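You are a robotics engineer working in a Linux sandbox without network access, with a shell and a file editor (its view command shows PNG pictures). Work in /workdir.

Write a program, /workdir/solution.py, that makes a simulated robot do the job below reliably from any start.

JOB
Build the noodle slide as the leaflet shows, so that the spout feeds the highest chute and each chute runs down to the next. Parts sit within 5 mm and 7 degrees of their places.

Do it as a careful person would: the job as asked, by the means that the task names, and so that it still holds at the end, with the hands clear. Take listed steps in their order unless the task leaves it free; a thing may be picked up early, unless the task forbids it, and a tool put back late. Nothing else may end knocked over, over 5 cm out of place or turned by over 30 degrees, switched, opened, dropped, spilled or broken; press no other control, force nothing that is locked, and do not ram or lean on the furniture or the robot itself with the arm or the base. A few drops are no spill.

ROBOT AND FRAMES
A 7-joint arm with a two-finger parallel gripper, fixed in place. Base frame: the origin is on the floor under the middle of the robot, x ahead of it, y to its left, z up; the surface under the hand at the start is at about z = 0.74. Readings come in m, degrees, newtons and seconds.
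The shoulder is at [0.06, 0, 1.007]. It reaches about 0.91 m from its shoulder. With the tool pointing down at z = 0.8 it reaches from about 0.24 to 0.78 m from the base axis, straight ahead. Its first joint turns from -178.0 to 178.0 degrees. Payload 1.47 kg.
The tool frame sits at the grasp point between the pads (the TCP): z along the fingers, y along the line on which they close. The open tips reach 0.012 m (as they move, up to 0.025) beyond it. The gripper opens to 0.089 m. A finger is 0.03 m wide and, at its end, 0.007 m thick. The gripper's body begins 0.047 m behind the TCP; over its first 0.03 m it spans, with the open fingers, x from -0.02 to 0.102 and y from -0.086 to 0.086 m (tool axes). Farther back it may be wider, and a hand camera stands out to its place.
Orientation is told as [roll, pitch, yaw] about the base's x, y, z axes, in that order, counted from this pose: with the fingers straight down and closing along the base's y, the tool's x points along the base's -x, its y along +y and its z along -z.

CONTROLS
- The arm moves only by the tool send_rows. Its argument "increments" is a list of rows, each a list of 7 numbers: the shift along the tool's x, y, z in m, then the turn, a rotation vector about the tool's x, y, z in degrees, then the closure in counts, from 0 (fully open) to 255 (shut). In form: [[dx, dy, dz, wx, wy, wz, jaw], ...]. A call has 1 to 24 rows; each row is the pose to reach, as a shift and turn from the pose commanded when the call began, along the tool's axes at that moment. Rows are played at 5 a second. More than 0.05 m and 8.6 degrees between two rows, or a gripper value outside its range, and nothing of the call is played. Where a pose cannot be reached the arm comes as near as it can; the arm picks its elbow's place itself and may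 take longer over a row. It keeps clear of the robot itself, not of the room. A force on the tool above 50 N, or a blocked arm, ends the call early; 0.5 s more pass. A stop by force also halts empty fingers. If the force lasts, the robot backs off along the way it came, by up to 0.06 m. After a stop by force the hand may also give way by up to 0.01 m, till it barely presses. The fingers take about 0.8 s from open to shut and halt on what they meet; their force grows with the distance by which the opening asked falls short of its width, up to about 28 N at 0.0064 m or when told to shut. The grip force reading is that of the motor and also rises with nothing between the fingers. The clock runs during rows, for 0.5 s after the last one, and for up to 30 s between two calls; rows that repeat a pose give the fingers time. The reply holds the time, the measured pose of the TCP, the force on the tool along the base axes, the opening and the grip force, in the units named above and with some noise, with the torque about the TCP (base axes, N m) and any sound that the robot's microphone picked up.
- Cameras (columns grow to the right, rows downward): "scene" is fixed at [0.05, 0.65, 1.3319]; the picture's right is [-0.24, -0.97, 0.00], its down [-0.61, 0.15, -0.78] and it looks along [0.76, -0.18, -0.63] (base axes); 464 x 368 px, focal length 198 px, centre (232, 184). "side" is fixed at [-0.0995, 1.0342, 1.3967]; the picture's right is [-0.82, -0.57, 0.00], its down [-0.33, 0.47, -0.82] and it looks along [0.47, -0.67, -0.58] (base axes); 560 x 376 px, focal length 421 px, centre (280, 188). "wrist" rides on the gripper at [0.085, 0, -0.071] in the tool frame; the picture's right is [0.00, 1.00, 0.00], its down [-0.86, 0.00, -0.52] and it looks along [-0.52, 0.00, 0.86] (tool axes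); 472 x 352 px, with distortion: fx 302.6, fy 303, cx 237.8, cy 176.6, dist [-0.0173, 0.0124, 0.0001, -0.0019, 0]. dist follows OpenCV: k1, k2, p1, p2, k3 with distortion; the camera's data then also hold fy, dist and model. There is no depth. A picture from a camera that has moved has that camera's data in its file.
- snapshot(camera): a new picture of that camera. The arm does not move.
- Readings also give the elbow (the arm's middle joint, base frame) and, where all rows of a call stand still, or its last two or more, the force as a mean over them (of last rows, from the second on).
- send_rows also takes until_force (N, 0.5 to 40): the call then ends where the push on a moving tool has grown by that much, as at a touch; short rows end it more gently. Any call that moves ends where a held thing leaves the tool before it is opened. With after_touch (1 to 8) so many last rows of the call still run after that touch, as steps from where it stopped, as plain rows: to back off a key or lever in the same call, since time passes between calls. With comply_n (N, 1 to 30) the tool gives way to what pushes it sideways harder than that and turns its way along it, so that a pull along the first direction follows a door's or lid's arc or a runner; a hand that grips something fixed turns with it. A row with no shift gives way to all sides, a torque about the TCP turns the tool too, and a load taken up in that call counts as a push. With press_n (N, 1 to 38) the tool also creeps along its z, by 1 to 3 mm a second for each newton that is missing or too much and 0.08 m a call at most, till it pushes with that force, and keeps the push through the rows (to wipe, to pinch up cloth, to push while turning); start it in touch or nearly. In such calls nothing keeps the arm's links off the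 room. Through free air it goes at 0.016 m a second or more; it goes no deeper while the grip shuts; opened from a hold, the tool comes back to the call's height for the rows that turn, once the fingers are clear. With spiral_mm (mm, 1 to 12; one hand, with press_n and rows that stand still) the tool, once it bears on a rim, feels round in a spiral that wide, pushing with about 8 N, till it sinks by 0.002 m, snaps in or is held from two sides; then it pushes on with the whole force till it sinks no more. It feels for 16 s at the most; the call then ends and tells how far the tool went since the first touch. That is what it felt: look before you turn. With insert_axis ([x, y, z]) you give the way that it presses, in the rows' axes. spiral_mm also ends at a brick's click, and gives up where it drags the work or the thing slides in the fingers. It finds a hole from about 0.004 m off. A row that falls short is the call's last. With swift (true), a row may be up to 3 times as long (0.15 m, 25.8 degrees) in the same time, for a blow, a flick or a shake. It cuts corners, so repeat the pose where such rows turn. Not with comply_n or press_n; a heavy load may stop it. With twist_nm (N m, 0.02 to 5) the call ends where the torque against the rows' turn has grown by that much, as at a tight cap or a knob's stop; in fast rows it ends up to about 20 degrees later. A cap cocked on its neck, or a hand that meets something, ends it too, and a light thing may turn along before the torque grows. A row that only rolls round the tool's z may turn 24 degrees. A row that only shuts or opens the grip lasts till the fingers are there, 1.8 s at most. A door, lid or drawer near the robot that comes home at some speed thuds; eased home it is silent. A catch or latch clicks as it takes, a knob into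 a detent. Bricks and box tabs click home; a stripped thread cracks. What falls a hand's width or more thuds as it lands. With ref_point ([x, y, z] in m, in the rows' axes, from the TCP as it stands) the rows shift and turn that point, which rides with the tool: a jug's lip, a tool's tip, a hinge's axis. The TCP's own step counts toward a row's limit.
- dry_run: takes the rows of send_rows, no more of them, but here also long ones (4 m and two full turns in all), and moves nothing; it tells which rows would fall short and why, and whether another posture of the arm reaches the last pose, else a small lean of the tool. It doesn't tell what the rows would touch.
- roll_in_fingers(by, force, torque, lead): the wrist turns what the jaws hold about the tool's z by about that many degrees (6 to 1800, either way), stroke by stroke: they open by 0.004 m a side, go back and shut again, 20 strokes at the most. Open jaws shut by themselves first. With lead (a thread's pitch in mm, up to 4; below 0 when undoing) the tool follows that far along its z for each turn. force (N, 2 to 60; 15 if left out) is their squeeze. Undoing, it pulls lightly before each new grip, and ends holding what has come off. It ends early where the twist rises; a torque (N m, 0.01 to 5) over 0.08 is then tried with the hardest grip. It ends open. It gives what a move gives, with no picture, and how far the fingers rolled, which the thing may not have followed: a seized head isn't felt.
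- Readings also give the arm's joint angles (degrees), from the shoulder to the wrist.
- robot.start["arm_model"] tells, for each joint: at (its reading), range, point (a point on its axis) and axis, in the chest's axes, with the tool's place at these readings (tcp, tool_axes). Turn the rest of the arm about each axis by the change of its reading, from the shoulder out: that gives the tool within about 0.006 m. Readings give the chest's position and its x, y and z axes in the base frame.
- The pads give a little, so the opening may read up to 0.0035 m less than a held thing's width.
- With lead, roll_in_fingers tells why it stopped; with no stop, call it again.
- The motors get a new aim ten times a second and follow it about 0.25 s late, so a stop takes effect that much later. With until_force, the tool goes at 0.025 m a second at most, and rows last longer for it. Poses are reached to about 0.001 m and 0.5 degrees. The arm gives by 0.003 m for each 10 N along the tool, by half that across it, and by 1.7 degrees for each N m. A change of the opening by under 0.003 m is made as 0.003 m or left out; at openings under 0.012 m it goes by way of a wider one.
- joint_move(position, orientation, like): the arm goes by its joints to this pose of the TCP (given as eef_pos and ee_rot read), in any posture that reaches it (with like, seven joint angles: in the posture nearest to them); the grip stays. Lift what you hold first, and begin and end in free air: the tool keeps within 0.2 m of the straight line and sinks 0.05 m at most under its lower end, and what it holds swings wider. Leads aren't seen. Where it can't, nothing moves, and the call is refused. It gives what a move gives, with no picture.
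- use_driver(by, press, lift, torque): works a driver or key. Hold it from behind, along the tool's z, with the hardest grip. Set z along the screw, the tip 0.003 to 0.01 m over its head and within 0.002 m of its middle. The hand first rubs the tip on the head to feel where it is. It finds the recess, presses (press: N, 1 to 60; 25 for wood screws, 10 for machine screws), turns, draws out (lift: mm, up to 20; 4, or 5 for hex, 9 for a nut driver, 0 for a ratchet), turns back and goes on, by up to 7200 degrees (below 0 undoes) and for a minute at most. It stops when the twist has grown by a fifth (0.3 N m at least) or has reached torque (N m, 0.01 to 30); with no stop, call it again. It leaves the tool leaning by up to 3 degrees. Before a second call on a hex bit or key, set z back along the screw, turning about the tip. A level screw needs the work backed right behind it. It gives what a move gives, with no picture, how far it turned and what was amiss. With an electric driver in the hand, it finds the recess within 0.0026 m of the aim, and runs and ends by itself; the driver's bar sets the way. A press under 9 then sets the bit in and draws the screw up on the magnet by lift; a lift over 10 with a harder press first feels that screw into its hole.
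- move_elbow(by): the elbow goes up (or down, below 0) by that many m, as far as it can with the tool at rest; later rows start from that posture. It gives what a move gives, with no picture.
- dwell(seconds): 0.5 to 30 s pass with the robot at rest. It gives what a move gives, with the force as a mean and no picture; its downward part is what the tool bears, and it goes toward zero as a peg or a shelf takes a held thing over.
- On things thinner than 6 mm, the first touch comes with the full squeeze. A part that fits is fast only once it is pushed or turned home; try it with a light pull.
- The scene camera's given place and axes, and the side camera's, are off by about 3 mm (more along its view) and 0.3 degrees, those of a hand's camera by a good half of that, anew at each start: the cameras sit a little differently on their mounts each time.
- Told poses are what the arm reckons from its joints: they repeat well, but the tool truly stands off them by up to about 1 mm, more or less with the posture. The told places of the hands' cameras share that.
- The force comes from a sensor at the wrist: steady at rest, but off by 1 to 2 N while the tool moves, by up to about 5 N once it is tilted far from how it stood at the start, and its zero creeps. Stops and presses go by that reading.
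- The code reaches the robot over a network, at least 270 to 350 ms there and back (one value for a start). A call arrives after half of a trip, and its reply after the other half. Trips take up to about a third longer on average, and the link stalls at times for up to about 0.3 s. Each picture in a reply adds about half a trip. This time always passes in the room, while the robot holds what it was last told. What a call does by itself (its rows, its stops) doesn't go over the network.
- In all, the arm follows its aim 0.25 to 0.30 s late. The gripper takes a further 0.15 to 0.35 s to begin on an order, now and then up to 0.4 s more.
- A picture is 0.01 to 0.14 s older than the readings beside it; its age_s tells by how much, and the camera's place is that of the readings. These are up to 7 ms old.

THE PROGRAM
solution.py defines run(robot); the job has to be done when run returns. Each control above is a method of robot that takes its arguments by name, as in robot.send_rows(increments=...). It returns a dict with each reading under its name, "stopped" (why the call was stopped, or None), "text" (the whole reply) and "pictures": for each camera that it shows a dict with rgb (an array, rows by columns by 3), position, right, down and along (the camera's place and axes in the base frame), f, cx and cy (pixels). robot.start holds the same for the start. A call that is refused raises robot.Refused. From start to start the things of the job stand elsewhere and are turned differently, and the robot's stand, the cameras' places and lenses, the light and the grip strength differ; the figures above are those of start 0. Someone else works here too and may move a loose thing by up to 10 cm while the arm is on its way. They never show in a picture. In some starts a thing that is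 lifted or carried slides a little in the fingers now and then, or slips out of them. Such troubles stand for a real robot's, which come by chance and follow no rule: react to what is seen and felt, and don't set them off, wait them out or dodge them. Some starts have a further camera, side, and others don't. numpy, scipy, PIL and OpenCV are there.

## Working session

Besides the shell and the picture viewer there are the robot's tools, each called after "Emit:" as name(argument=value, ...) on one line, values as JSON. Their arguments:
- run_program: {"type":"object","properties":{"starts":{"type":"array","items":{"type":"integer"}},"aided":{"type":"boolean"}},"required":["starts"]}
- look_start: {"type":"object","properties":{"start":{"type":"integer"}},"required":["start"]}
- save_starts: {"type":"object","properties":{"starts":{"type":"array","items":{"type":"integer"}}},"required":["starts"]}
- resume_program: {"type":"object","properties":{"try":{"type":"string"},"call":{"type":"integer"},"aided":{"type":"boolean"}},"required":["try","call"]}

Start 0 reads:
time: 0.0
eef_pos: [0.4584, 0.0652, 1.0527]
ee_rot: [0.1, 0.0, -0.1]
contact_force: [0.0, 0.0, 0.0]
ft_torque: [0.0, 0.0, 0.0]
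grip_width: 0.0887
finger_force: 0.1
joint angles: [91.1, -41.3, -59.6, 115.8, -34.7, 88.4, -139.7]
elbow: [0.109, -0.173, 1.245]
chest position: [0.0, -0.0, 1.0071]
chest axes: [[1.0, 0.0004, 0.0], [-0.0004, 1.0, 0.0], [0.0, 0.0, 1.0]]
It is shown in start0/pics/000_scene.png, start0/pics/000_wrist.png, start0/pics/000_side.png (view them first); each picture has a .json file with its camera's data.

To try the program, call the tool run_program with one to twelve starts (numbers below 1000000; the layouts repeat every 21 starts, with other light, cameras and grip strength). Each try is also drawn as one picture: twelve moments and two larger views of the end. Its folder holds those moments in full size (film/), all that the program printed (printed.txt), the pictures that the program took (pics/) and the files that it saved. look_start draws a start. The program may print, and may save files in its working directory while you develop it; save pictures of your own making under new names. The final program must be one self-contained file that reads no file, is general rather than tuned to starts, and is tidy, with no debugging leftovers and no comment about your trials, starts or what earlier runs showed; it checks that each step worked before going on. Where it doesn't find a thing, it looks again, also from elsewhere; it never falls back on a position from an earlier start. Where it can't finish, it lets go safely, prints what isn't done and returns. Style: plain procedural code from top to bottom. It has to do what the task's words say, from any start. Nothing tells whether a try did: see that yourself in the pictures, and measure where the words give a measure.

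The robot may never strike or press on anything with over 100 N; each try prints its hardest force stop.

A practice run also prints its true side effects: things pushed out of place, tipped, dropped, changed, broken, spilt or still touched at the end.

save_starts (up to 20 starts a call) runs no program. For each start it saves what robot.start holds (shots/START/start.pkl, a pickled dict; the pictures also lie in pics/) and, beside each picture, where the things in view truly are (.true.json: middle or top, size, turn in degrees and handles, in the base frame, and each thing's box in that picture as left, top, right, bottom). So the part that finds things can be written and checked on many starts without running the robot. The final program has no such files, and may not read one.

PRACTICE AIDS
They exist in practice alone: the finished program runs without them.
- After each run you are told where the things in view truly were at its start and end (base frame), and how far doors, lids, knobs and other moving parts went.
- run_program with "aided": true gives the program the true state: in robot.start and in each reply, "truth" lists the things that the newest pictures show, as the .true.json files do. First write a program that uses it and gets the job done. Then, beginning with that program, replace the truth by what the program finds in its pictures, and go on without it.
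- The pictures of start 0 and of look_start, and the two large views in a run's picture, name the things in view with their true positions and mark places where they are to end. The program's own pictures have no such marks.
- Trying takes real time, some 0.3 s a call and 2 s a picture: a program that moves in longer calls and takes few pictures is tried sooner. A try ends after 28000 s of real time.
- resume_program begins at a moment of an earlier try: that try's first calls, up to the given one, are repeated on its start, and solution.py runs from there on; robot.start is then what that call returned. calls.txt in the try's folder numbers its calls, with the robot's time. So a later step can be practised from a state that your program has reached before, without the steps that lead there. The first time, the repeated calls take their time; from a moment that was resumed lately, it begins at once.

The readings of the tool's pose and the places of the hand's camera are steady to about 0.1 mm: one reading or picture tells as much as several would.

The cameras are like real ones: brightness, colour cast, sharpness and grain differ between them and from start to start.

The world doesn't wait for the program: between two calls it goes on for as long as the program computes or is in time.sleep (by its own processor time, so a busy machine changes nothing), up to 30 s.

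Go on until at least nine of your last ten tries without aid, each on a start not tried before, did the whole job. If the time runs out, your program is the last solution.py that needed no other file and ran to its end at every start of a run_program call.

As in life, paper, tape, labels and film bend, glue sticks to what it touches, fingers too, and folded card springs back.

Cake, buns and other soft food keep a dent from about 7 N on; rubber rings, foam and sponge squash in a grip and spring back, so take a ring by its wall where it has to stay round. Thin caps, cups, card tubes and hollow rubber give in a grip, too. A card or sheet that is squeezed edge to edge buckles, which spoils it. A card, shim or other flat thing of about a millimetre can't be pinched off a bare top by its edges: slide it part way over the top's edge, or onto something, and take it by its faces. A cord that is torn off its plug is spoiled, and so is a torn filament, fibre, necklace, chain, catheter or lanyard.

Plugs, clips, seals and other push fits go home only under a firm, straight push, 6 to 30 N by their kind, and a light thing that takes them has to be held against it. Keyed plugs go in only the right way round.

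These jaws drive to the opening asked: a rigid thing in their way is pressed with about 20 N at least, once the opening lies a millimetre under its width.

```bash
cd /workdir; ls -laR . | head -50; cat start0/pics/*.json; nproc; python3 -c "import cv2, numpy, scipy; print(cv2.__version__, numpy.__version__, scipy.__version__)"
```

```text
.:
total 16
drwxr-xr-x  4 agent agent 4096 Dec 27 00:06 .
drwxr-xr-x 22 root  root  4096 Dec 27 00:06 ..
drwxr-xr-x  2 agent agent 4096 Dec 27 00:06 pics
drwxr-xr-x  3 agent agent 4096 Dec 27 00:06 start0

./pics:
total 8
drwxr-xr-x 2 agent agent 4096 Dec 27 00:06 .
drwxr-xr-x 4 agent agent 4096 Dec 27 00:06 ..

./start0:
total 12
drwxr-xr-x 3 agent agent 4096 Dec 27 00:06 .
drwxr-xr-x 4 agent agent 4096 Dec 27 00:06 ..
drwxr-xr-x 2 agent agent 4096 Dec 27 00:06 pics

./start0/pics:
total 844
drwxr-xr-x 2 agent agent   4096 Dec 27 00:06 .
drwxr-xr-x 3 agent agent   4096 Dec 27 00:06 ..
-rw-r--r-- 1 agent agent    193 Jan  1  1970 000_scene.json
-rw-r--r-- 1 agent agent 242580 Jan  1  1970 000_scene.png
-rw-r--r-- 1 agent agent    199 Jan  1  1970 000_side.json
-rw-r--r-- 1 agent agent 343951 Jan  1  1970 000_side.png
-rw-r--r-- 1 agent agent    273 Jan  1  1970 000_wrist.json
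-rw-r--r-- 1 agent agent 250964 Jan  1  1970 000_wrist.png
{"position": [0.05, 0.65, 1.3319], "right": [-0.2352, -0.972, 0.0], "down": [-0.6095, 0.1475, -0.7789], "along": [0.7571, -0.1832, -0.6271], "f": 197.9, "cx": 232.0, "cy": 184.0, "age_s": 0.03}{"position": [-0.0995, 1.0342, 1.3967], "right": [-0.821, -0.5709, 0.0], "down": [-0.3298, 0.4742, -0.8163], "along": [0.4661, -0.6702, -0.5776], "f": 421.4, "cx": 280.0, "cy": 188.0, "age_s": 0.023}{"position": [0.3724, 0.067, 1.1246], "right": [0.0035, 1.0, 0.0016], "down": [0.8552, -0.0038, 0.5184], "along": [0.5184, -0.0005, -0.8552], "f": 302.6, "cx": 237.8, "cy": 176.6, "fy": 303.0, "dist": [-0.0173, 0.0124, 0.0001, -0.0019, 0], "model": "radial", "age_s": 0.02}2
4.12.0 2.3.5 1.16.1
```

View /workdir/start0/pics/000_scene.png

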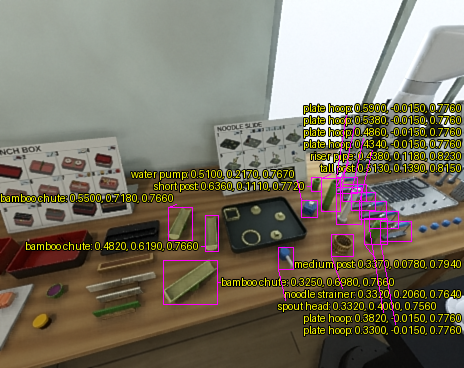

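View /workdir/start0/pics/000_wrist.png

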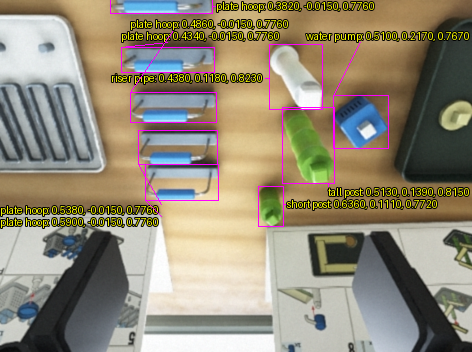

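View /workdir/start0/pics/000_side.png

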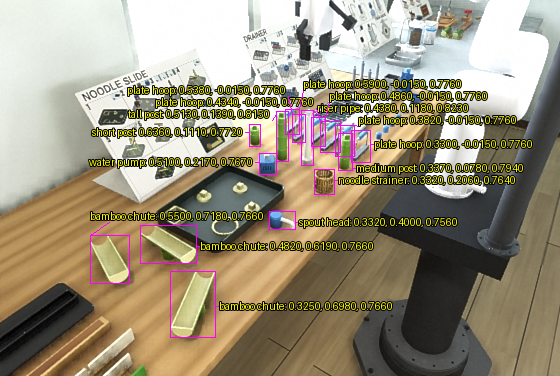

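Emit:
save_starts(starts=[0,1,2,3,4,5,6,7,8,9,10,11,12,13,14,15,16,17,18,19])

```text
shots/0: start.pkl, pics/000_scene.true.json, pics/000_wrist.true.json, pics/000_side.true.json
shots/1: start.pkl, pics/000_scene.true.json, pics/000_wrist.true.json, pics/000_side.true.json
shots/2: start.pkl, pics/000_scene.true.json, pics/000_wrist.true.json, pics/000_side.true.json
shots/3: start.pkl, pics/000_scene.true.json, pics/000_wrist.true.json, pics/000_side.true.json
shots/4: start.pkl, pics/000_scene.true.json, pics/000_wrist.true.json, pics/000_side.true.json
shots/5: start.pkl, pics/000_scene.true.json, pics/000_wrist.true.json, pics/000_side.true.json
shots/6: start.pkl, pics/000_scene.true.json, pics/000_wrist.true.json, pics/000_side.true.json
shots/7: start.pkl, pics/000_scene.true.json, pics/000_wrist.true.json, pics/000_side.true.json
shots/8: start.pkl, pics/000_scene.true.json, pics/000_wrist.true.json, pics/000_side.true.json
shots/9: start.pkl, pics/000_scene.true.json, pics/000_wrist.true.json, pics/000_side.true.json
shots/10: start.pkl, pics/000_scene.true.json, pics/000_wrist.true.json, pics/000_side.true.json
shots/11: start.pkl, pics/000_scene.true.json, pics/000_wrist.true.json, pics/000_side.true.json
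shots/12: start.pkl, pics/000_scene.true.json, pics/000_wrist.true.json, pics/000_side.true.json
shots/13: start.pkl, pics/000_scene.true.json, pics/000_wrist.true.json, pics/000_side.true.json
shots/14: start.pkl, pics/000_scene.true.json, pics/000_wrist.true.json, pics/000_side.true.json
shots/15: start.pkl, pics/000_scene.true.json, pics/000_wrist.true.json, pics/000_side.true.json
shots/16: start.pkl, pics/000_scene.true.json, pics/000_wrist.true.json, pics/000_side.true.json
shots/17: start.pkl, pics/000_scene.true.json, pics/000_wrist.true.json, pics/000_side.true.json
shots/18: start.pkl, pics/000_scene.true.json, pics/000_wrist.true.json, pics/000_side.true.json
shots/19: start.pkl, pics/000_scene.true.json, pics/000_wrist.true.json, pics/000_side.true.json
```

Emit:
save_starts(starts=[20])

```text
shots/20: start.pkl, pics/000_scene.true.json, pics/000_wrist.true.json, pics/000_side.true.json
```

```bash
cd /workdir; ls shots/0 shots/0/pics; cat shots/0/pics/000_scene.true.json; echo; python3 -c "
import pickle
d=pickle.load(open('shots/0/start.pkl','rb'))
for k,v in d.items():
    if k=='pictures':
        for c,p in v.items(): print(c,{a:(b if a!='rgb' else b.shape) for a,b in p.items()})
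    else: print(k,v)
"
```

```text
shots/0:
pics
start.pkl

shots/0/pics:
000_scene.json
000_scene.png
000_scene.true.json
000_side.json
000_side.png
000_side.true.json
000_wrist.json
000_wrist.png
000_wrist.true.json
{"time_s": 0.0, "things": [{"name": "short post", "centre": [0.636, 0.111, 0.772], "size": [0.032, 0.032, 0.064], "yaw": -49.0, "tilt": 0, "foot_top_z": [0.74, 0.804], "box": [311, 177, 321, 191]}, {"name": "bamboo chute", "centre": [0.325, 0.698, 0.766], "size": [0.151, 0.04, 0.051], "yaw": -62.0, "tilt": 0, "foot_top_z": [0.74, 0.791], "box": [163, 260, 217, 304]}, {"name": "medium post", "centre": [0.337, 0.078, 0.794], "size": [0.032, 0.032, 0.107], "yaw": 129.0, "tilt": 0, "foot_top_z": [0.74, 0.847], "box": [364, 218, 387, 244]}, {"name": "bamboo chute", "centre": [0.482, 0.619, 0.766], "size": [0.151, 0.04, 0.051], "yaw": -7.0, "tilt": 0, "foot_top_z": [0.74, 0.791], "box": [205, 215, 218, 251]}, {"name": "tall post", "centre": [0.513, 0.139, 0.815], "size": [0.032, 0.032, 0.15], "yaw": 102.0, "tilt": 0, "foot_top_z": [0.74, 0.89], "box": [321, 178, 340, 211]}, {"name": "bamboo chute", "centre": [0.55, 0.718, 0.766], "size": [0.151, 0.04, 0.051], "yaw": -21.0, "tilt": 0, "foot_top_z": [0.74, 0.791], "box": [168, 207, 192, 240]}, {"name": "noodle strainer", "centre": [0.332, 0.206, 0.764], "size": [0.052, 0.052, 0.048], "yaw": -155.0, "tilt": 0, "foot_top_z": [0.74, 0.788], "box": [331, 234, 353, 256]}, {"name": "water pump", "centre": [0.51, 0.217, 0.767], "size": [0.044, 0.044, 0.054], "yaw": -139.0, "tilt": 0, "foot_top_z": [0.74, 0.794], "box": [301, 200, 317, 217]}, {"name": "riser pipe", "centre": [0.438, 0.118, 0.823], "size": [0.032, 0.032, 0.166], "yaw": 2.0, "tilt": 0, "foot_top_z": [0.74, 0.906], "box": [336, 187, 361, 224]}, {"name": "spout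 head", "centre": [0.332, 0.4, 0.756], "size": [0.068, 0.032, 0.032], "yaw": -176.0, "tilt": 0, "foot_top_z": [0.74, 0.772], "box": [278, 247, 293, 269]}, {"name": "plate hoop", "centre": [0.434, -0.015, 0.776], "size": [0.016, 0.1, 0.073], "yaw": -180.0, "tilt": 0, "foot_top_z": [0.74, 0.813], "box": [359, 201, 386, 219]}, {"name": "plate hoop", "centre": [0.486, -0.015, 0.776], "size": [0.016, 0.1, 0.073], "yaw": -180.0, "tilt": 0, "foot_top_z": [0.74, 0.813], "box": [351, 192, 375, 210]}, {"name": "plate hoop", "centre": [0.382, -0.015, 0.776], "size": [0.016, 0.1, 0.073], "yaw": -180.0, "tilt": 0, "foot_top_z": [0.74, 0.813], "box": [369, 211, 398, 228]}, {"name": "plate hoop", "centre": [0.538, -0.015, 0.776], "size": [0.016, 0.1, 0.073], "yaw": -180.0, "tilt": 0, "foot_top_z": [0.74, 0.813], "box": [342, 184, 366, 201]}, {"name": "plate hoop", "centre": [0.33, -0.015, 0.776], "size": [0.016, 0.1, 0.073], "yaw": -180.0, "tilt": 0, "foot_top_z": [0.74, 0.813], "box": [380, 221, 411, 241]}, {"name": "plate hoop", "centre": [0.59, -0.015, 0.776], "size": [0.016, 0.1, 0.073], "yaw": -180.0, "tilt": 0, "foot_top_z": [0.74, 0.813], "box": [336, 177, 357, 193]}]}
stopped None
text time: 0.0
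eef_pos: [0.4584, 0.0652, 1.0527]
ee_rot: [0.1, 0.0, -0.1]
contact_force: [0.0, 0.0, 0.0]
ft_torque: [0.0, 0.0, 0.0]
grip_width: 0.0887
finger_force: 0.1
joint angles: [91.1, -41.3, -59.6, 115.8, -34.7, 88.4, -139.7]
elbow: [0.109, -0.173, 1.245]
chest position: [0.0, -0.0, 1.0071]
chest axes: [[1.0, 0.0004, 0.0], [-0.0004, 1.0, 0.0], [0.0, 0.0, 1.0]]
time 0.0
eef_pos [0.4584, 0.0652, 1.0527]
ee_rot [0.1, 0.0, -0.1]
contact_force [0.0, 0.0, 0.0]
ft_torque [0.0, 0.0, 0.0]
grip_width 0.0887
finger_force 0.1
joint angles [91.1, -41.3, -59.6, 115.8, -34.7, 88.4, -139.7]
elbow [0.109, -0.173, 1.245]
chest position [0.0, -0.0, 1.0071]
chest axes [[1.0, 0.0004, 0.0], [-0.0004, 1.0, 0.0], [0.0, 0.0, 1.0]]
scene {'position': array([0.05  , 0.65  , 1.3319]), 'right': array([-0.2352, -0.972 ,  0.    ]), 'down': array([-0.6095,  0.1475, -0.7789]), 'along': array([ 0.7571, -0.1832, -0.6271]), 'f': 197.9, 'cx': 232.0, 'cy': 184.0, 'age_s': 0.03, 'rgb': (368, 464, 3)}
wrist {'position': array([0.3724, 0.067 , 1.1246]), 'right': array([0.0035, 1.    , 0.0016]), 'down': array([ 0.8552, -0.0038,  0.5184]), 'along': array([ 5.184e-01, -5.000e-04, -8.552e-01]), 'f': 302.6, 'cx': 237.8, 'cy': 176.6, 'fy': 303.0, 'dist': array([-0.0173,  0.0124,  0.0001, -0.0019,  0.    ]), 'model': 'radial', 'age_s': 0.02, 'rgb': (352, 472, 3)}
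side {'position': array([-0.0995,  1.0342,  1.3967]), 'right': array([-0.821 , -0.5709,  0.    ]), 'down': array([-0.3298,  0.4742, -0.8163]), 'along': array([ 0.4661, -0.6702, -0.5776]), 'f': 421.4, 'cx': 280.0, 'cy': 188.0, 'age_s': 0.023, 'rgb': (376, 560, 3)}
arm_model {'at': [91.12, -41.34, -59.6, 115.79, -34.69, 88.42, -139.71], 'range': [[-175.0, 175.0], [-116.0, 118.0], [-175.0, 175.0], [-3.0, 181.0], [-175.0, 175.0], [-95.0, 178.0], [-175.0, 175.0]], 'point': [[0.06, 0.0, 0.0], [0.06, 0.0, 0.0], [0.0638, -0.1935, 0.22], [0.1087, -0.1727, 0.2375], [0.4001, 0.0154, 0.2924], [0.4001, 0.0154, 0.2924], [0.4583, 0.0646, 0.1955]], 'axis': [[0.0, 0.0, 1.0], [-0.9998, -0.0195, 0.0], [0.0129, -0.6604, 0.7508], [-0.5185, 0.6376, 0.5697], [0.7642, 0.6445, -0.0258], [-0.6447, 0.7644, 0.0009], [0.0007, 0.0018, -1.0]], 'slides': [False, False, False, False, False, False, False], 'tcp': [0.4584, 0.0648, 0.0457], 'tool_axes': [[-1.0, 0.0025, -0.0007], [0.0025, 1.0, 0.0018], [0.0007, 0.0018, -1.0]]}
```

```bash
cd /workdir; python3 -c "
import json,glob,pickle
for s in range(21):
    d=pickle.load(open(f'shots/{s}/start.pkl','rb'))
    print('== start',s,d['eef_pos'],d['ee_rot'],d['joint angles'],d['chest position'],list(d['pictures']), d['pictures']['scene']['position'], d['pictures']['scene']['along'],d['pictures']['scene']['f'])
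    seen={}
    for f in glob.glob(f'shots/{s}/pics/*.true.json'):
        for t in json.load(open(f))['things']:
            seen[(t['name'],tuple(t['centre']))]=t
    for k in sorted(seen):
        t=seen[k]
        if 'hoop' in k[0]: continue
        print('   ',t['name'],t['centre'],t['size'],t['yaw'],t['tilt'])
"
```

```text
== start 0 [0.4584, 0.0652, 1.0527] [0.1, 0.0, -0.1] [91.1, -41.3, -59.6, 115.8, -34.7, 88.4, -139.7] [0.0, -0.0, 1.0071] ['scene', 'wrist', 'side'] [0.05   0.65   1.3319] [ 0.7571 -0.1832 -0.6271] 197.9
    bamboo chute [0.325, 0.698, 0.766] [0.151, 0.04, 0.051] -62.0 0
    bamboo chute [0.482, 0.619, 0.766] [0.151, 0.04, 0.051] -7.0 0
    bamboo chute [0.55, 0.718, 0.766] [0.151, 0.04, 0.051] -21.0 0
    medium post [0.337, 0.078, 0.794] [0.032, 0.032, 0.107] 129.0 0
    noodle strainer [0.332, 0.206, 0.764] [0.052, 0.052, 0.048] -155.0 0
    riser pipe [0.438, 0.118, 0.823] [0.032, 0.032, 0.166] 2.0 0
    short post [0.636, 0.111, 0.772] [0.032, 0.032, 0.064] -49.0 0
    spout head [0.332, 0.4, 0.756] [0.068, 0.032, 0.032] -176.0 0
    tall post [0.513, 0.139, 0.815] [0.032, 0.032, 0.15] 102.0 0
    water pump [0.51, 0.217, 0.767] [0.044, 0.044, 0.054] -139.0 0
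== start 1 [0.3895, 0.3654, 1.0573] [-0.1, -0.2, 0.4] [47.5, 2.3, 0.5, 99.4, -0.2, 78.2, -132.3] [-0.0001, 0.0001, 1.0071] ['scene', 'wrist', 'side'] [ 0.22   -0.65    1.4919] [ 0.4582  0.4897 -0.7418] 175.3
    bamboo chute [0.314, 0.595, 0.766] [0.151, 0.04, 0.051] -86.0 0
    bamboo chute [0.383, 0.617, 0.766] [0.151, 0.04, 0.051] -92.0 0
    bamboo chute [0.529, 0.615, 0.766] [0.151, 0.04, 0.051] 169.0 0
    medium post [0.34, 0.242, 0.794] [0.032, 0.032, 0.107] 119.0 0
    noodle strainer [0.335, 0.342, 0.764] [0.052, 0.052, 0.048] 119.0 0
    riser pipe [0.605, 0.166, 0.823] [0.032, 0.032, 0.166] -83.0 0
    short post [0.637, 0.361, 0.772] [0.032, 0.032, 0.064] -99.0 0
    slide basin [0.495, 0.375, 0.755] [0.276, 0.204, 0.03] -90.0 0
    spout head [0.332, 0.177, 0.756] [0.068, 0.032, 0.032] 4.0 0
    tall post [0.325, 0.1, 0.815] [0.032, 0.032, 0.15] -66.0 0
    water pump [0.544, 0.056, 0.767] [0.044, 0.044, 0.054] -69.0 0
== start 2 [0.2289, -0.4528, 1.0825] [0.0, 0.0, 0.0] [-69.0, 1.0, -0.5, 96.8, 0.0, 82.2, 110.5] [-0.0001, -0.0001, 1.0071] ['scene', 'wrist', 'side'] [0.4    0.5    1.3319] [ 0.0085 -0.8028 -0.5961] 221.6
    bamboo chute [0.606, 0.172, 0.766] [0.151, 0.04, 0.051] 13.0 0
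    bamboo chute [0.764, 0.147, 0.766] [0.151, 0.04, 0.051] -114.0 0
    bamboo chute [0.877, 0.053, 0.766] [0.151, 0.04, 0.051] 154.0 0
    medium post [0.486, -0.272, 0.794] [0.032, 0.032, 0.107] 118.0 0
    noodle strainer [0.515, 0.086, 0.764] [0.052, 0.052, 0.048] -160.0 0
    riser pipe [0.407, -0.327, 0.823] [0.032, 0.032, 0.166] -177.0 0
    short post [0.284, -0.098, 0.772] [0.032, 0.032, 0.064] -41.0 0
    spout head [0.444, 0.021, 0.756] [0.068, 0.032, 0.032] -51.0 0
    tall post [0.519, -0.377, 0.815] [0.032, 0.032, 0.15] 94.0 0
    water pump [0.357, -0.125, 0.767] [0.044, 0.044, 0.054] -5.0 0
== start 3 [0.3609, 0.1519, 1.0789] [0.0, 0.0, 0.1] [65.5, -32.4, -28.5, 124.1, -14.9, 85.3, -137.9] [0.0, -0.0001, 1.0071] ['scene', 'wrist', 'side'] [0.4   0.65  1.492] [-0.0629 -0.4612 -0.8851] 189.1
    bamboo chute [0.348, 0.66, 0.766] [0.151, 0.04, 0.051] -101.0 0
    bamboo chute [0.425, 0.671, 0.766] [0.151, 0.04, 0.051] -90.0 0
    bamboo chute [0.583, 0.676, 0.766] [0.151, 0.04, 0.051] 16.0 0
    medium post [0.333, 0.243, 0.794] [0.032, 0.032, 0.107] -138.0 0
    noodle strainer [0.252, 0.632, 0.764] [0.052, 0.052, 0.048] -113.0 0
    riser pipe [0.252, 0.225, 0.823] [0.032, 0.032, 0.166] -127.0 0
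    short post [0.412, 0.152, 0.772] [0.032, 0.032, 0.064] -108.0 0
    spout head [0.251, 0.438, 0.756] [0.068, 0.032, 0.032] -57.0 0
    tall post [0.49, 0.145, 0.815] [0.032, 0.032, 0.15] 3.0 0
    water pump [0.244, 0.158, 0.767] [0.044, 0.044, 0.054] 152.0 0
== start 4 [0.4568, 0.0747, 0.9932] [0.0, 0.0, 0.0] [92.2, -42.6, -64.3, 124.1, -38.2, 80.3, -136.9] [0.0002, 0.0001, 1.007] ['scene', 'wrist', 'side'] [0.05  0.65  1.332] [ 0.3334 -0.5801 -0.7432] 223.7
    bamboo chute [0.315, 0.699, 0.766] [0.151, 0.04, 0.051] -116.0 0
    bamboo chute [0.446, 0.692, 0.766] [0.151, 0.04, 0.051] -84.0 0
    bamboo chute [0.555, 0.669, 0.766] [0.151, 0.04, 0.051] 56.0 0
    medium post [0.648, 0.134, 0.794] [0.032, 0.032, 0.107] -153.0 0
    noodle strainer [0.302, 0.393, 0.764] [0.052, 0.052, 0.048] 8.0 0
    riser pipe [0.569, 0.1, 0.823] [0.032, 0.032, 0.166] 100.0 0
    short post [0.692, 0.202, 0.772] [0.032, 0.032, 0.064] -28.0 0
    spout head [0.299, 0.274, 0.756] [0.068, 0.032, 0.032] 11.0 0
    tall post [0.416, 0.22, 0.815] [0.032, 0.032, 0.15] -40.0 0
    water pump [0.344, 0.171, 0.767] [0.044, 0.044, 0.054] 174.0 0
== start 5 [0.3811, 0.2282, 1.0671] [0.0, 0.0, 0.0] [49.6, -17.0, -12.1, 117.5, -3.6, 79.1, -141.4] [-0.0001, 0.0001, 1.0069] ['scene', 'wrist', 'side'] [0.4    0.65   1.4919] [-0.3002 -0.3746 -0.8772] 181.5
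    bamboo chute [0.291, 0.388, 0.766] [0.151, 0.04, 0.051] -64.0 0
    bamboo chute [0.468, 0.588, 0.766] [0.151, 0.04, 0.051] -89.0 0
    bamboo chute [0.686, 0.552, 0.766] [0.151, 0.04, 0.051] 178.0 0
    leaflet [0.734, 0.279, 0.873] [0.42, 0.193, 0.265] -88.0 0
    medium post [0.457, 0.05, 0.794] [0.032, 0.032, 0.107] -83.0 0
    noodle strainer [0.341, 0.124, 0.764] [0.052, 0.052, 0.048] 47.0 0
    riser pipe [0.283, 0.264, 0.823] [0.032, 0.032, 0.166] -80.0 0
    short post [0.643, 0.02, 0.772] [0.032, 0.032, 0.064] -109.0 0
    slide basin [0.495, 0.325, 0.755] [0.276, 0.204, 0.03] -90.0 0
    spout head [0.333, 0.528, 0.756] [0.068, 0.032, 0.032] -39.0 0
    tall post [0.523, 0.092, 0.815] [0.032, 0.032, 0.15] 153.0 0
    water pump [0.335, 0.046, 0.767] [0.044, 0.044, 0.054] -173.0 0
== start 6 [0.3639, 0.239, 1.0788] [0.0, 0.0, 0.0] [45.6, -17.9, -6.2, 116.7, -2.0, 81.2, -140.0] [-0.0, 0.0002, 1.0071] ['scene', 'wrist', 'side'] [ 0.22  -0.5    1.332] [ 0.0577  0.9574 -0.2828] 198.5
    bamboo chute [0.415, 0.591, 0.766] [0.151, 0.04, 0.051] 93.0 0
    bamboo chute [0.525, 0.641, 0.766] [0.151, 0.04, 0.051] 110.0 0
    bamboo chute [0.649, 0.628, 0.766] [0.151, 0.04, 0.051] -84.0 0
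    medium post [0.655, 0.159, 0.794] [0.032, 0.032, 0.107] -91.0 0
    noodle strainer [0.449, 0.119, 0.764] [0.052, 0.052, 0.048] 27.0 0
    riser pipe [0.713, 0.077, 0.823] [0.032, 0.032, 0.166] -94.0 0
    short post [0.64, 0.051, 0.772] [0.032, 0.032, 0.064] -168.0 0
    slide basin [0.595, 0.375, 0.755] [0.276, 0.204, 0.03] -90.0 0
    spout head [0.45, 0.042, 0.756] [0.068, 0.032, 0.032] -168.0 0
    tall post [0.485, 0.193, 0.815] [0.032, 0.032, 0.15] -33.0 0
    water pump [0.438, 0.419, 0.767] [0.044, 0.044, 0.054] -31.0 0
== start 7 [0.2269, 0.4072, 1.0211] [0.0, 0.0, 0.1] [66.2, -7.3, 1.4, 116.0, 0.2, 71.3, -112.5] [0.0, -0.0001, 1.007] ['scene', 'wrist', 'side'] [ 0.4    -0.5     1.4919] [ 0.0839  0.7107 -0.6985] 197.3
    bamboo chute [0.362, 0.619, 0.766] [0.151, 0.04, 0.051] 107.0 0
    bamboo chute [0.525, 0.571, 0.766] [0.151, 0.04, 0.051] -96.0 0
    bamboo chute [0.676, 0.569, 0.766] [0.151, 0.04, 0.051] 102.0 0
    medium post [0.628, 0.052, 0.794] [0.032, 0.032, 0.107] -167.0 0
    noodle strainer [0.363, 0.484, 0.764] [0.052, 0.052, 0.048] -35.0 0
    riser pipe [0.34, 0.06, 0.823] [0.032, 0.032, 0.166] 33.0 0
    short post [0.74, 0.076, 0.772] [0.032, 0.032, 0.064] 57.0 0
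    slide basin [0.545, 0.325, 0.755] [0.276, 0.204, 0.03] -90.0 0
    spout head [0.379, 0.385, 0.756] [0.068, 0.032, 0.032] 67.0 0
    tall post [0.696, 0.162, 0.815] [0.032, 0.032, 0.15] -60.0 0
    water pump [0.431, 0.059, 0.767] [0.044, 0.044, 0.054] 31.0 0
== start 8 [0.14, 0.3483, 0.981] [0.0, 0.0, 0.0] [75.3, -22.3, 1.6, 136.6, 0.7, 65.7, -103.5] [0.0001, -0.0001, 1.0071] ['scene', 'wrist', 'side'] [0.22   0.5    1.3319] [ 0.0802 -0.3179 -0.9447] 199.8
    bamboo chute [0.286, 0.532, 0.766] [0.151, 0.04, 0.051] 86.0 0
    bamboo chute [0.41, 0.651, 0.766] [0.151, 0.04, 0.051] 7.0 0
    bamboo chute [0.414, 0.53, 0.766] [0.151, 0.04, 0.051] 161.0 0
    medium post [0.31, 0.078, 0.794] [0.032, 0.032, 0.107] -179.0 0
    noodle strainer [0.29, 0.152, 0.764] [0.052, 0.052, 0.048] 3.0 0
    riser pipe [0.431, 0.101, 0.823] [0.032, 0.032, 0.166] -75.0 0
    short post [0.27, 0.395, 0.772] [0.032, 0.032, 0.064] 90.0 0
    slide basin [0.445, 0.325, 0.755] [0.276, 0.204, 0.03] -90.0 0
    spout head [0.208, 0.11, 0.756] [0.068, 0.032, 0.032] -97.0 0
    tall post [0.49, 0.038, 0.815] [0.032, 0.032, 0.15] -123.0 0
    water pump [0.249, 0.277, 0.767] [0.044, 0.044, 0.054] 7.0 0
== start 9 [0.2626, 0.2718, 1.0482] [-0.1, 0.0, 0.1] [52.9, -27.3, 0.4, 129.4, 0.1, 77.9, -126.9] [-0.0, -0.0, 1.007] ['scene', 'wrist', 'side'] [0.4   0.65  1.332] [-0.0866 -0.5542 -0.8278] 186.9
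    bamboo chute [0.392, 0.684, 0.766] [0.151, 0.04, 0.051] 121.0 0
    bamboo chute [0.526, 0.662, 0.766] [0.151, 0.04, 0.051] 92.0 0
    bamboo chute [0.593, 0.632, 0.766] [0.151, 0.04, 0.051] -84.0 0
    medium post [0.427, 0.117, 0.794] [0.032, 0.032, 0.107] 43.0 0
    noodle strainer [0.418, 0.411, 0.764] [0.052, 0.052, 0.048] -72.0 0
    riser pipe [0.572, 0.167, 0.823] [0.032, 0.032, 0.166] -135.0 0
    short post [0.728, 0.201, 0.772] [0.032, 0.032, 0.064] 162.0 0
    spout head [0.466, 0.187, 0.756] [0.068, 0.032, 0.032] -36.0 0
    tall post [0.555, 0.098, 0.815] [0.032, 0.032, 0.15] -160.0 0
    water pump [0.744, 0.107, 0.767] [0.044, 0.044, 0.054] -34.0 0
== start 10 [0.4605, -0.0502, 1.0027] [0.0, 0.0, 0.1] [-94.8, -51.1, 64.0, 121.9, 44.4, 87.6, 134.9] [0.0001, -0.0, 1.0069] ['scene', 'wrist', 'side'] [0.4    0.65   1.3319] [-0.2389 -0.583  -0.7765] 162.6
    bamboo chute [0.39, 0.447, 0.766] [0.151, 0.04, 0.051] -91.0 0
    bamboo chute [0.469, 0.565, 0.766] [0.151, 0.04, 0.051] -88.0 0
    bamboo chute [0.596, 0.562, 0.766] [0.151, 0.04, 0.051] -117.0 0
    medium post [0.388, 0.203, 0.794] [0.032, 0.032, 0.107] 53.0 0
    noodle strainer [0.317, 0.549, 0.764] [0.052, 0.052, 0.048] -15.0 0
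    riser pipe [0.512, 0.078, 0.823] [0.032, 0.032, 0.166] 100.0 0
    short post [0.61, 0.084, 0.772] [0.032, 0.032, 0.064] -93.0 0
    spout head [0.4, 0.0, 0.756] [0.068, 0.032, 0.032] -46.0 0
    tall post [0.677, 0.154, 0.815] [0.032, 0.032, 0.15] 90.0 0
    water pump [0.35, 0.083, 0.767] [0.044, 0.044, 0.054] 31.0 0
== start 11 [0.3533, 0.1436, 0.9927] [-0.1, -0.1, 0.1] [57.1, -32.9, -25.9, 139.6, -14.6, 71.2, -140.3] [-0.0, 0.0001, 1.0071] ['scene', 'wrist', 'side'] [0.4    0.65   1.4919] [ 0.1937 -0.3681 -0.9094] 192.5
    bamboo chute [0.36, 0.665, 0.766] [0.151, 0.04, 0.051] 145.0 0
    bamboo chute [0.49, 0.633, 0.766] [0.151, 0.04, 0.051] -83.0 0
    bamboo chute [0.57, 0.612, 0.766] [0.151, 0.04, 0.051] -97.0 0
    medium post [0.541, 0.179, 0.794] [0.032, 0.032, 0.107] -168.0 0
    noodle strainer [0.295, 0.531, 0.764] [0.052, 0.052, 0.048] 75.0 0
    riser pipe [0.607, 0.165, 0.823] [0.032, 0.032, 0.166] 10.0 0
    short post [0.276, 0.154, 0.772] [0.032, 0.032, 0.064] 81.0 0
    slide basin [0.495, 0.375, 0.755] [0.276, 0.204, 0.03] -90.0 0
    spout head [0.302, 0.218, 0.756] [0.068, 0.032, 0.032] -180.0 0
    tall post [0.537, 0.091, 0.815] [0.032, 0.032, 0.15] -68.0 0
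    water pump [0.377, 0.122, 0.767] [0.044, 0.044, 0.054] -146.0 0
== start 12 [0.49, -0.0211, 1.039] [-0.1, 0.0, 0.0] [84.6, -38.6, -66.7, 112.9, -35.1, 85.6, -153.4] [0.0001, -0.0001, 1.007] ['scene', 'wrist', 'side'] [ 0.05  -0.5    1.332] [ 0.6357  0.4083 -0.6551] 230.5
    bamboo chute [0.494, 0.26, 0.766] [0.151, 0.04, 0.051] 62.0 0
    bamboo chute [0.633, 0.239, 0.766] [0.151, 0.04, 0.051] -81.0 0
    bamboo chute [0.796, 0.25, 0.766] [0.151, 0.04, 0.051] -17.0 0
    medium post [0.527, -0.287, 0.794] [0.032, 0.032, 0.107] -131.0 0
    noodle strainer [0.406, 0.039, 0.764] [0.052, 0.052, 0.048] 75.0 0
    riser pipe [0.67, -0.341, 0.823] [0.032, 0.032, 0.166] 120.0 0
    short post [0.747, 0.057, 0.772] [0.032, 0.032, 0.064] 143.0 0
    slide basin [0.595, -0.025, 0.755] [0.276, 0.204, 0.03] -90.0 0
    spout head [0.415, -0.168, 0.756] [0.068, 0.032, 0.032] -82.0 0
    tall post [0.588, -0.316, 0.815] [0.032, 0.032, 0.15] -130.0 0
    water pump [0.416, -0.26, 0.767] [0.044, 0.044, 0.054] -178.0 0
== start 13 [0.1618, 0.3525, 1.0427] [0.0, 0.0, 0.0] [70.6, -21.8, 2.8, 126.0, 1.0, 75.8, -107.1] [0.0001, -0.0, 1.007] ['scene', 'wrist', 'side'] [ 0.4   -0.65   1.492] [-0.0294  0.7114 -0.7022] 217.9
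    bamboo chute [0.269, 0.729, 0.766] [0.151, 0.04, 0.051] 90.0 0
    bamboo chute [0.355, 0.682, 0.766] [0.151, 0.04, 0.051] -88.0 0
    bamboo chute [0.49, 0.677, 0.766] [0.151, 0.04, 0.051] 59.0 0
    medium post [0.371, 0.232, 0.794] [0.032, 0.032, 0.107] -135.0 0
    noodle strainer [0.251, 0.531, 0.764] [0.052, 0.052, 0.048] 6.0 0
    riser pipe [0.485, 0.116, 0.823] [0.032, 0.032, 0.166] -43.0 0
    short post [0.227, 0.17, 0.772] [0.032, 0.032, 0.064] 30.0 0
    slide basin [0.445, 0.425, 0.755] [0.276, 0.204, 0.03] -90.0 0
    spout head [0.26, 0.395, 0.756] [0.068, 0.032, 0.032] 67.0 0
    tall post [0.713, 0.215, 0.815] [0.032, 0.032, 0.15] -2.0 0
    water pump [0.3, 0.208, 0.767] [0.044, 0.044, 0.054] 51.0 0
== start 14 [0.272, 0.4524, 1.0294] [0.0, 0.0, 0.1] [64.2, 4.0, 0.7, 101.9, 0.0, 74.1, -115.1] [-0.0001, 0.0001, 1.007] ['scene', 'wrist', 'side'] [ 0.22  -0.5    1.492] [ 0.1479  0.6388 -0.755 ] 196.9
    bamboo chute [0.29, 0.645, 0.766] [0.151, 0.04, 0.051] -179.0 0
    bamboo chute [0.427, 0.7, 0.766] [0.151, 0.04, 0.051] 96.0 0
    bamboo chute [0.601, 0.688, 0.766] [0.151, 0.04, 0.051] 33.0 0
    medium post [0.499, 0.219, 0.794] [0.032, 0.032, 0.107] 96.0 0
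    noodle strainer [0.254, 0.552, 0.764] [0.052, 0.052, 0.048] 11.0 0
    riser pipe [0.367, 0.182, 0.823] [0.032, 0.032, 0.166] 176.0 0
    short post [0.312, 0.23, 0.772] [0.032, 0.032, 0.064] 158.0 0
    slide basin [0.445, 0.425, 0.755] [0.276, 0.204, 0.03] -90.0 0
    spout head [0.226, 0.326, 0.756] [0.068, 0.032, 0.032] 13.0 0
    tall post [0.285, 0.419, 0.815] [0.032, 0.032, 0.15] 164.0 0
    water pump [0.592, 0.115, 0.767] [0.044, 0.044, 0.054] -19.0 0
== start 15 [0.4405, -0.141, 1.0416] [0.0, 0.1, 0.0] [-103.3, -42.1, 61.0, 116.9, 35.9, 87.4, 128.0] [0.0001, -0.0001, 1.0071] ['scene', 'wrist', 'side'] [0.4    0.65   1.3319] [-0.0956 -0.6411 -0.7614] 170.9
    bamboo chute [0.466, 0.64, 0.766] [0.151, 0.04, 0.051] -94.0 0
    bamboo chute [0.573, 0.652, 0.766] [0.151, 0.04, 0.051] -59.0 0
    bamboo chute [0.677, 0.622, 0.766] [0.151, 0.04, 0.051] -92.0 0
    medium post [0.461, 0.126, 0.794] [0.032, 0.032, 0.107] 29.0 0
    noodle strainer [0.379, 0.595, 0.764] [0.052, 0.052, 0.048] -63.0 0
    peg tip [0.425, -0.245, 0.751] [0.019, 0.019, 0.022] 90.0 0
    peg tip [0.425, -0.19, 0.751] [0.019, 0.019, 0.022] 90.0 0
    riser pipe [0.641, 0.069, 0.823] [0.032, 0.032, 0.166] -77.0 0
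    short post [0.594, 0.151, 0.772] [0.032, 0.032, 0.064] -139.0 0
    spout head [0.433, 0.439, 0.756] [0.068, 0.032, 0.032] 157.0 0
    tall post [0.68, 0.158, 0.815] [0.032, 0.032, 0.15] 99.0 0
    water pump [0.403, 0.223, 0.767] [0.044, 0.044, 0.054] -7.0 0
== start 16 [0.2773, 0.4543, 1.0441] [0.0, 0.0, 0.0] [63.5, 4.7, 1.0, 98.7, -0.1, 76.6, -115.5] [0.0, -0.0, 1.0069] ['scene', 'wrist', 'side'] [ 0.22  -0.5    1.492] [ 0.3682  0.8317 -0.4156] 217.7
    bamboo chute [0.382, 0.672, 0.766] [0.151, 0.04, 0.051] 98.0 0
    bamboo chute [0.473, 0.703, 0.766] [0.151, 0.04, 0.051] -91.0 0
    bamboo chute [0.609, 0.684, 0.766] [0.151, 0.04, 0.051] 177.0 0
    medium post [0.624, 0.219, 0.794] [0.032, 0.032, 0.107] 179.0 0
    noodle strainer [0.322, 0.503, 0.764] [0.052, 0.052, 0.048] 129.0 0
    riser pipe [0.299, 0.399, 0.823] [0.032, 0.032, 0.166] -161.0 0
    short post [0.491, 0.204, 0.772] [0.032, 0.032, 0.064] -99.0 0
    slide basin [0.495, 0.425, 0.755] [0.276, 0.204, 0.03] -90.0 0
    spout head [0.318, 0.131, 0.756] [0.068, 0.032, 0.032] -179.0 0
    tall post [0.617, 0.111, 0.815] [0.032, 0.032, 0.15] -37.0 0
    water pump [0.337, 0.23, 0.767] [0.044, 0.044, 0.054] 68.0 0
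== start 17 [0.5129, 0.0145, 1.0237] [-0.1, 0.0, 0.0] [92.0, -31.9, -73.8, 111.3, -31.1, 80.1, -153.2] [0.0, -0.0002, 1.007] ['scene', 'wrist', 'side'] [0.05  0.5   1.492] [ 0.1724 -0.8193 -0.5469] 200.6
    bamboo chute [0.572, -0.135, 0.766] [0.151, 0.04, 0.051] -140.0 0
    bamboo chute [0.738, -0.152, 0.766] [0.151, 0.04, 0.051] -49.0 0
    bamboo chute [0.861, -0.23, 0.766] [0.151, 0.04, 0.051] -134.0 0
    divider stand [0.836, 0.072, 0.746] [0.08, 0.092, 0.013] -135.0 0
    long divider [0.861, 0.046, 0.759] [0.176, 0.004, 0.028] -135.0 0
    medium post [0.386, -0.47, 0.794] [0.032, 0.032, 0.107] 171.0 0
    noodle strainer [0.691, -0.009, 0.764] [0.052, 0.052, 0.048] -164.0 0
    plain divider [0.81, 0.097, 0.759] [0.108, 0.004, 0.028] -135.0 0
    riser pipe [0.383, -0.623, 0.823] [0.032, 0.032, 0.166] 111.0 0
    short divider [0.836, 0.072, 0.759] [0.108, 0.004, 0.028] -135.0 0
    short post [0.253, -0.448, 0.772] [0.032, 0.032, 0.064] -105.0 0
    spout head [0.319, -0.392, 0.756] [0.068, 0.032, 0.032] -175.0 0
    tall post [0.475, -0.516, 0.815] [0.032, 0.032, 0.15] -153.0 0
    water pump [0.445, -0.264, 0.767] [0.044, 0.044, 0.054] -65.0 0
== start 18 [0.3619, 0.15, 1.0627] [0.0, 0.0, 0.1] [65.1, -32.9, -29.0, 126.9, -15.4, 82.8, -137.9] [-0.0, 0.0001, 1.007] ['scene', 'wrist', 'side'] [0.4   0.65  1.332] [ 0.0452 -0.5302 -0.8466] 155.5
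    bamboo chute [0.395, 0.688, 0.766] [0.151, 0.04, 0.051] 88.0 0
    bamboo chute [0.461, 0.701, 0.766] [0.151, 0.04, 0.051] -92.0 0
    bamboo chute [0.547, 0.702, 0.766] [0.151, 0.04, 0.051] -76.0 0
    medium post [0.568, 0.223, 0.794] [0.032, 0.032, 0.107] -121.0 0
    noodle strainer [0.313, 0.642, 0.764] [0.052, 0.052, 0.048] -25.0 0
    riser pipe [0.286, 0.337, 0.823] [0.032, 0.032, 0.166] -174.0 0
    short post [0.349, 0.458, 0.772] [0.032, 0.032, 0.064] -36.0 0
    spout head [0.404, 0.095, 0.756] [0.068, 0.032, 0.032] 157.0 0
    tall post [0.667, 0.105, 0.815] [0.032, 0.032, 0.15] -169.0 0
    water pump [0.387, 0.181, 0.767] [0.044, 0.044, 0.054] 112.0 0
== start 19 [0.4458, 0.0298, 1.0823] [0.0, 0.0, -0.1] [82.4, -40.6, -54.2, 113.9, -31.9, 92.4, -145.5] [-0.0001, -0.0001, 1.0071] ['scene', 'wrist', 'side'] [0.05   0.65   1.3319] [ 0.3275 -0.6659 -0.6703] 189.0
    bamboo chute [0.431, 0.601, 0.766] [0.151, 0.04, 0.051] 77.0 0
    bamboo chute [0.568, 0.646, 0.766] [0.151, 0.04, 0.051] 96.0 0
    bamboo chute [0.671, 0.619, 0.766] [0.151, 0.04, 0.051] 121.0 0
    medium post [0.548, 0.113, 0.794] [0.032, 0.032, 0.107] 20.0 0
    noodle strainer [0.424, 0.37, 0.764] [0.052, 0.052, 0.048] 177.0 0
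    peg tip [0.425, -0.19, 0.751] [0.019, 0.019, 0.022] 90.0 0
    riser pipe [0.559, 0.199, 0.823] [0.032, 0.032, 0.166] 98.0 0
    short post [0.42, 0.071, 0.772] [0.032, 0.032, 0.064] 133.0 0
    spout head [0.418, 0.272, 0.756] [0.068, 0.032, 0.032] 120.0 0
    tall post [0.642, 0.173, 0.815] [0.032, 0.032, 0.15] -160.0 0
    water pump [0.405, 0.175, 0.767] [0.044, 0.044, 0.054] -92.0 0
== start 20 [0.2231, 0.4543, 1.0581] [0.0, 0.0, 0.1] [68.5, 0.6, 1.7, 101.3, 0.0, 78.1, -109.8] [-0.0001, 0.0002, 1.0069] ['scene', 'wrist', 'side'] [0.4   0.5   1.492] [-0.3317 -0.1865 -0.9248] 180.1
    bamboo chute [0.367, 0.634, 0.766] [0.151, 0.04, 0.051] 87.0 0
    bamboo chute [0.46, 0.646, 0.766] [0.151, 0.04, 0.051] -83.0 0
    bamboo chute [0.644, 0.648, 0.766] [0.151, 0.04, 0.051] 176.0 0
    medium post [0.561, 0.099, 0.794] [0.032, 0.032, 0.107] 24.0 0
    noodle strainer [0.299, 0.474, 0.764] [0.052, 0.052, 0.048] 23.0 0
    riser pipe [0.401, 0.17, 0.823] [0.032, 0.032, 0.166] -80.0 0
    short post [0.571, 0.02, 0.772] [0.032, 0.032, 0.064] -83.0 0
    slide basin [0.495, 0.375, 0.755] [0.276, 0.204, 0.03] -90.0 0
    spout head [0.319, 0.181, 0.756] [0.068, 0.032, 0.032] 122.0 0
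    tall post [0.327, 0.108, 0.815] [0.032, 0.032, 0.15] 180.0 0
    water pump [0.479, 0.125, 0.767] [0.044, 0.044, 0.054] -177.0 0
```

```bash
cd /workdir; mkdir -p v; python3 -c "
import cv2,numpy as np
for g in range(0,21,6):
    ims=[cv2.imread(f'shots/{s}/pics/000_scene.png') for s in range(g,min(g+6,21))]
    ims=[cv2.resize(i,(696,552),interpolation=cv2.INTER_CUBIC) for i in ims]
    while len(ims)<6: ims.append(ims[0]*0)
    cv2.imwrite(f'v/scene{g}.png',np.vstack([np.hstack(ims[:3]),np.hstack(ims[3:])]))
im=cv2.imread('shots/0/pics/000_side.png')
cv2.imwrite('v/side0.png',cv2.resize(im,None,fx=3,fy=3,interpolation=cv2.INTER_CUBIC))
"
```

```text
(no output)
```

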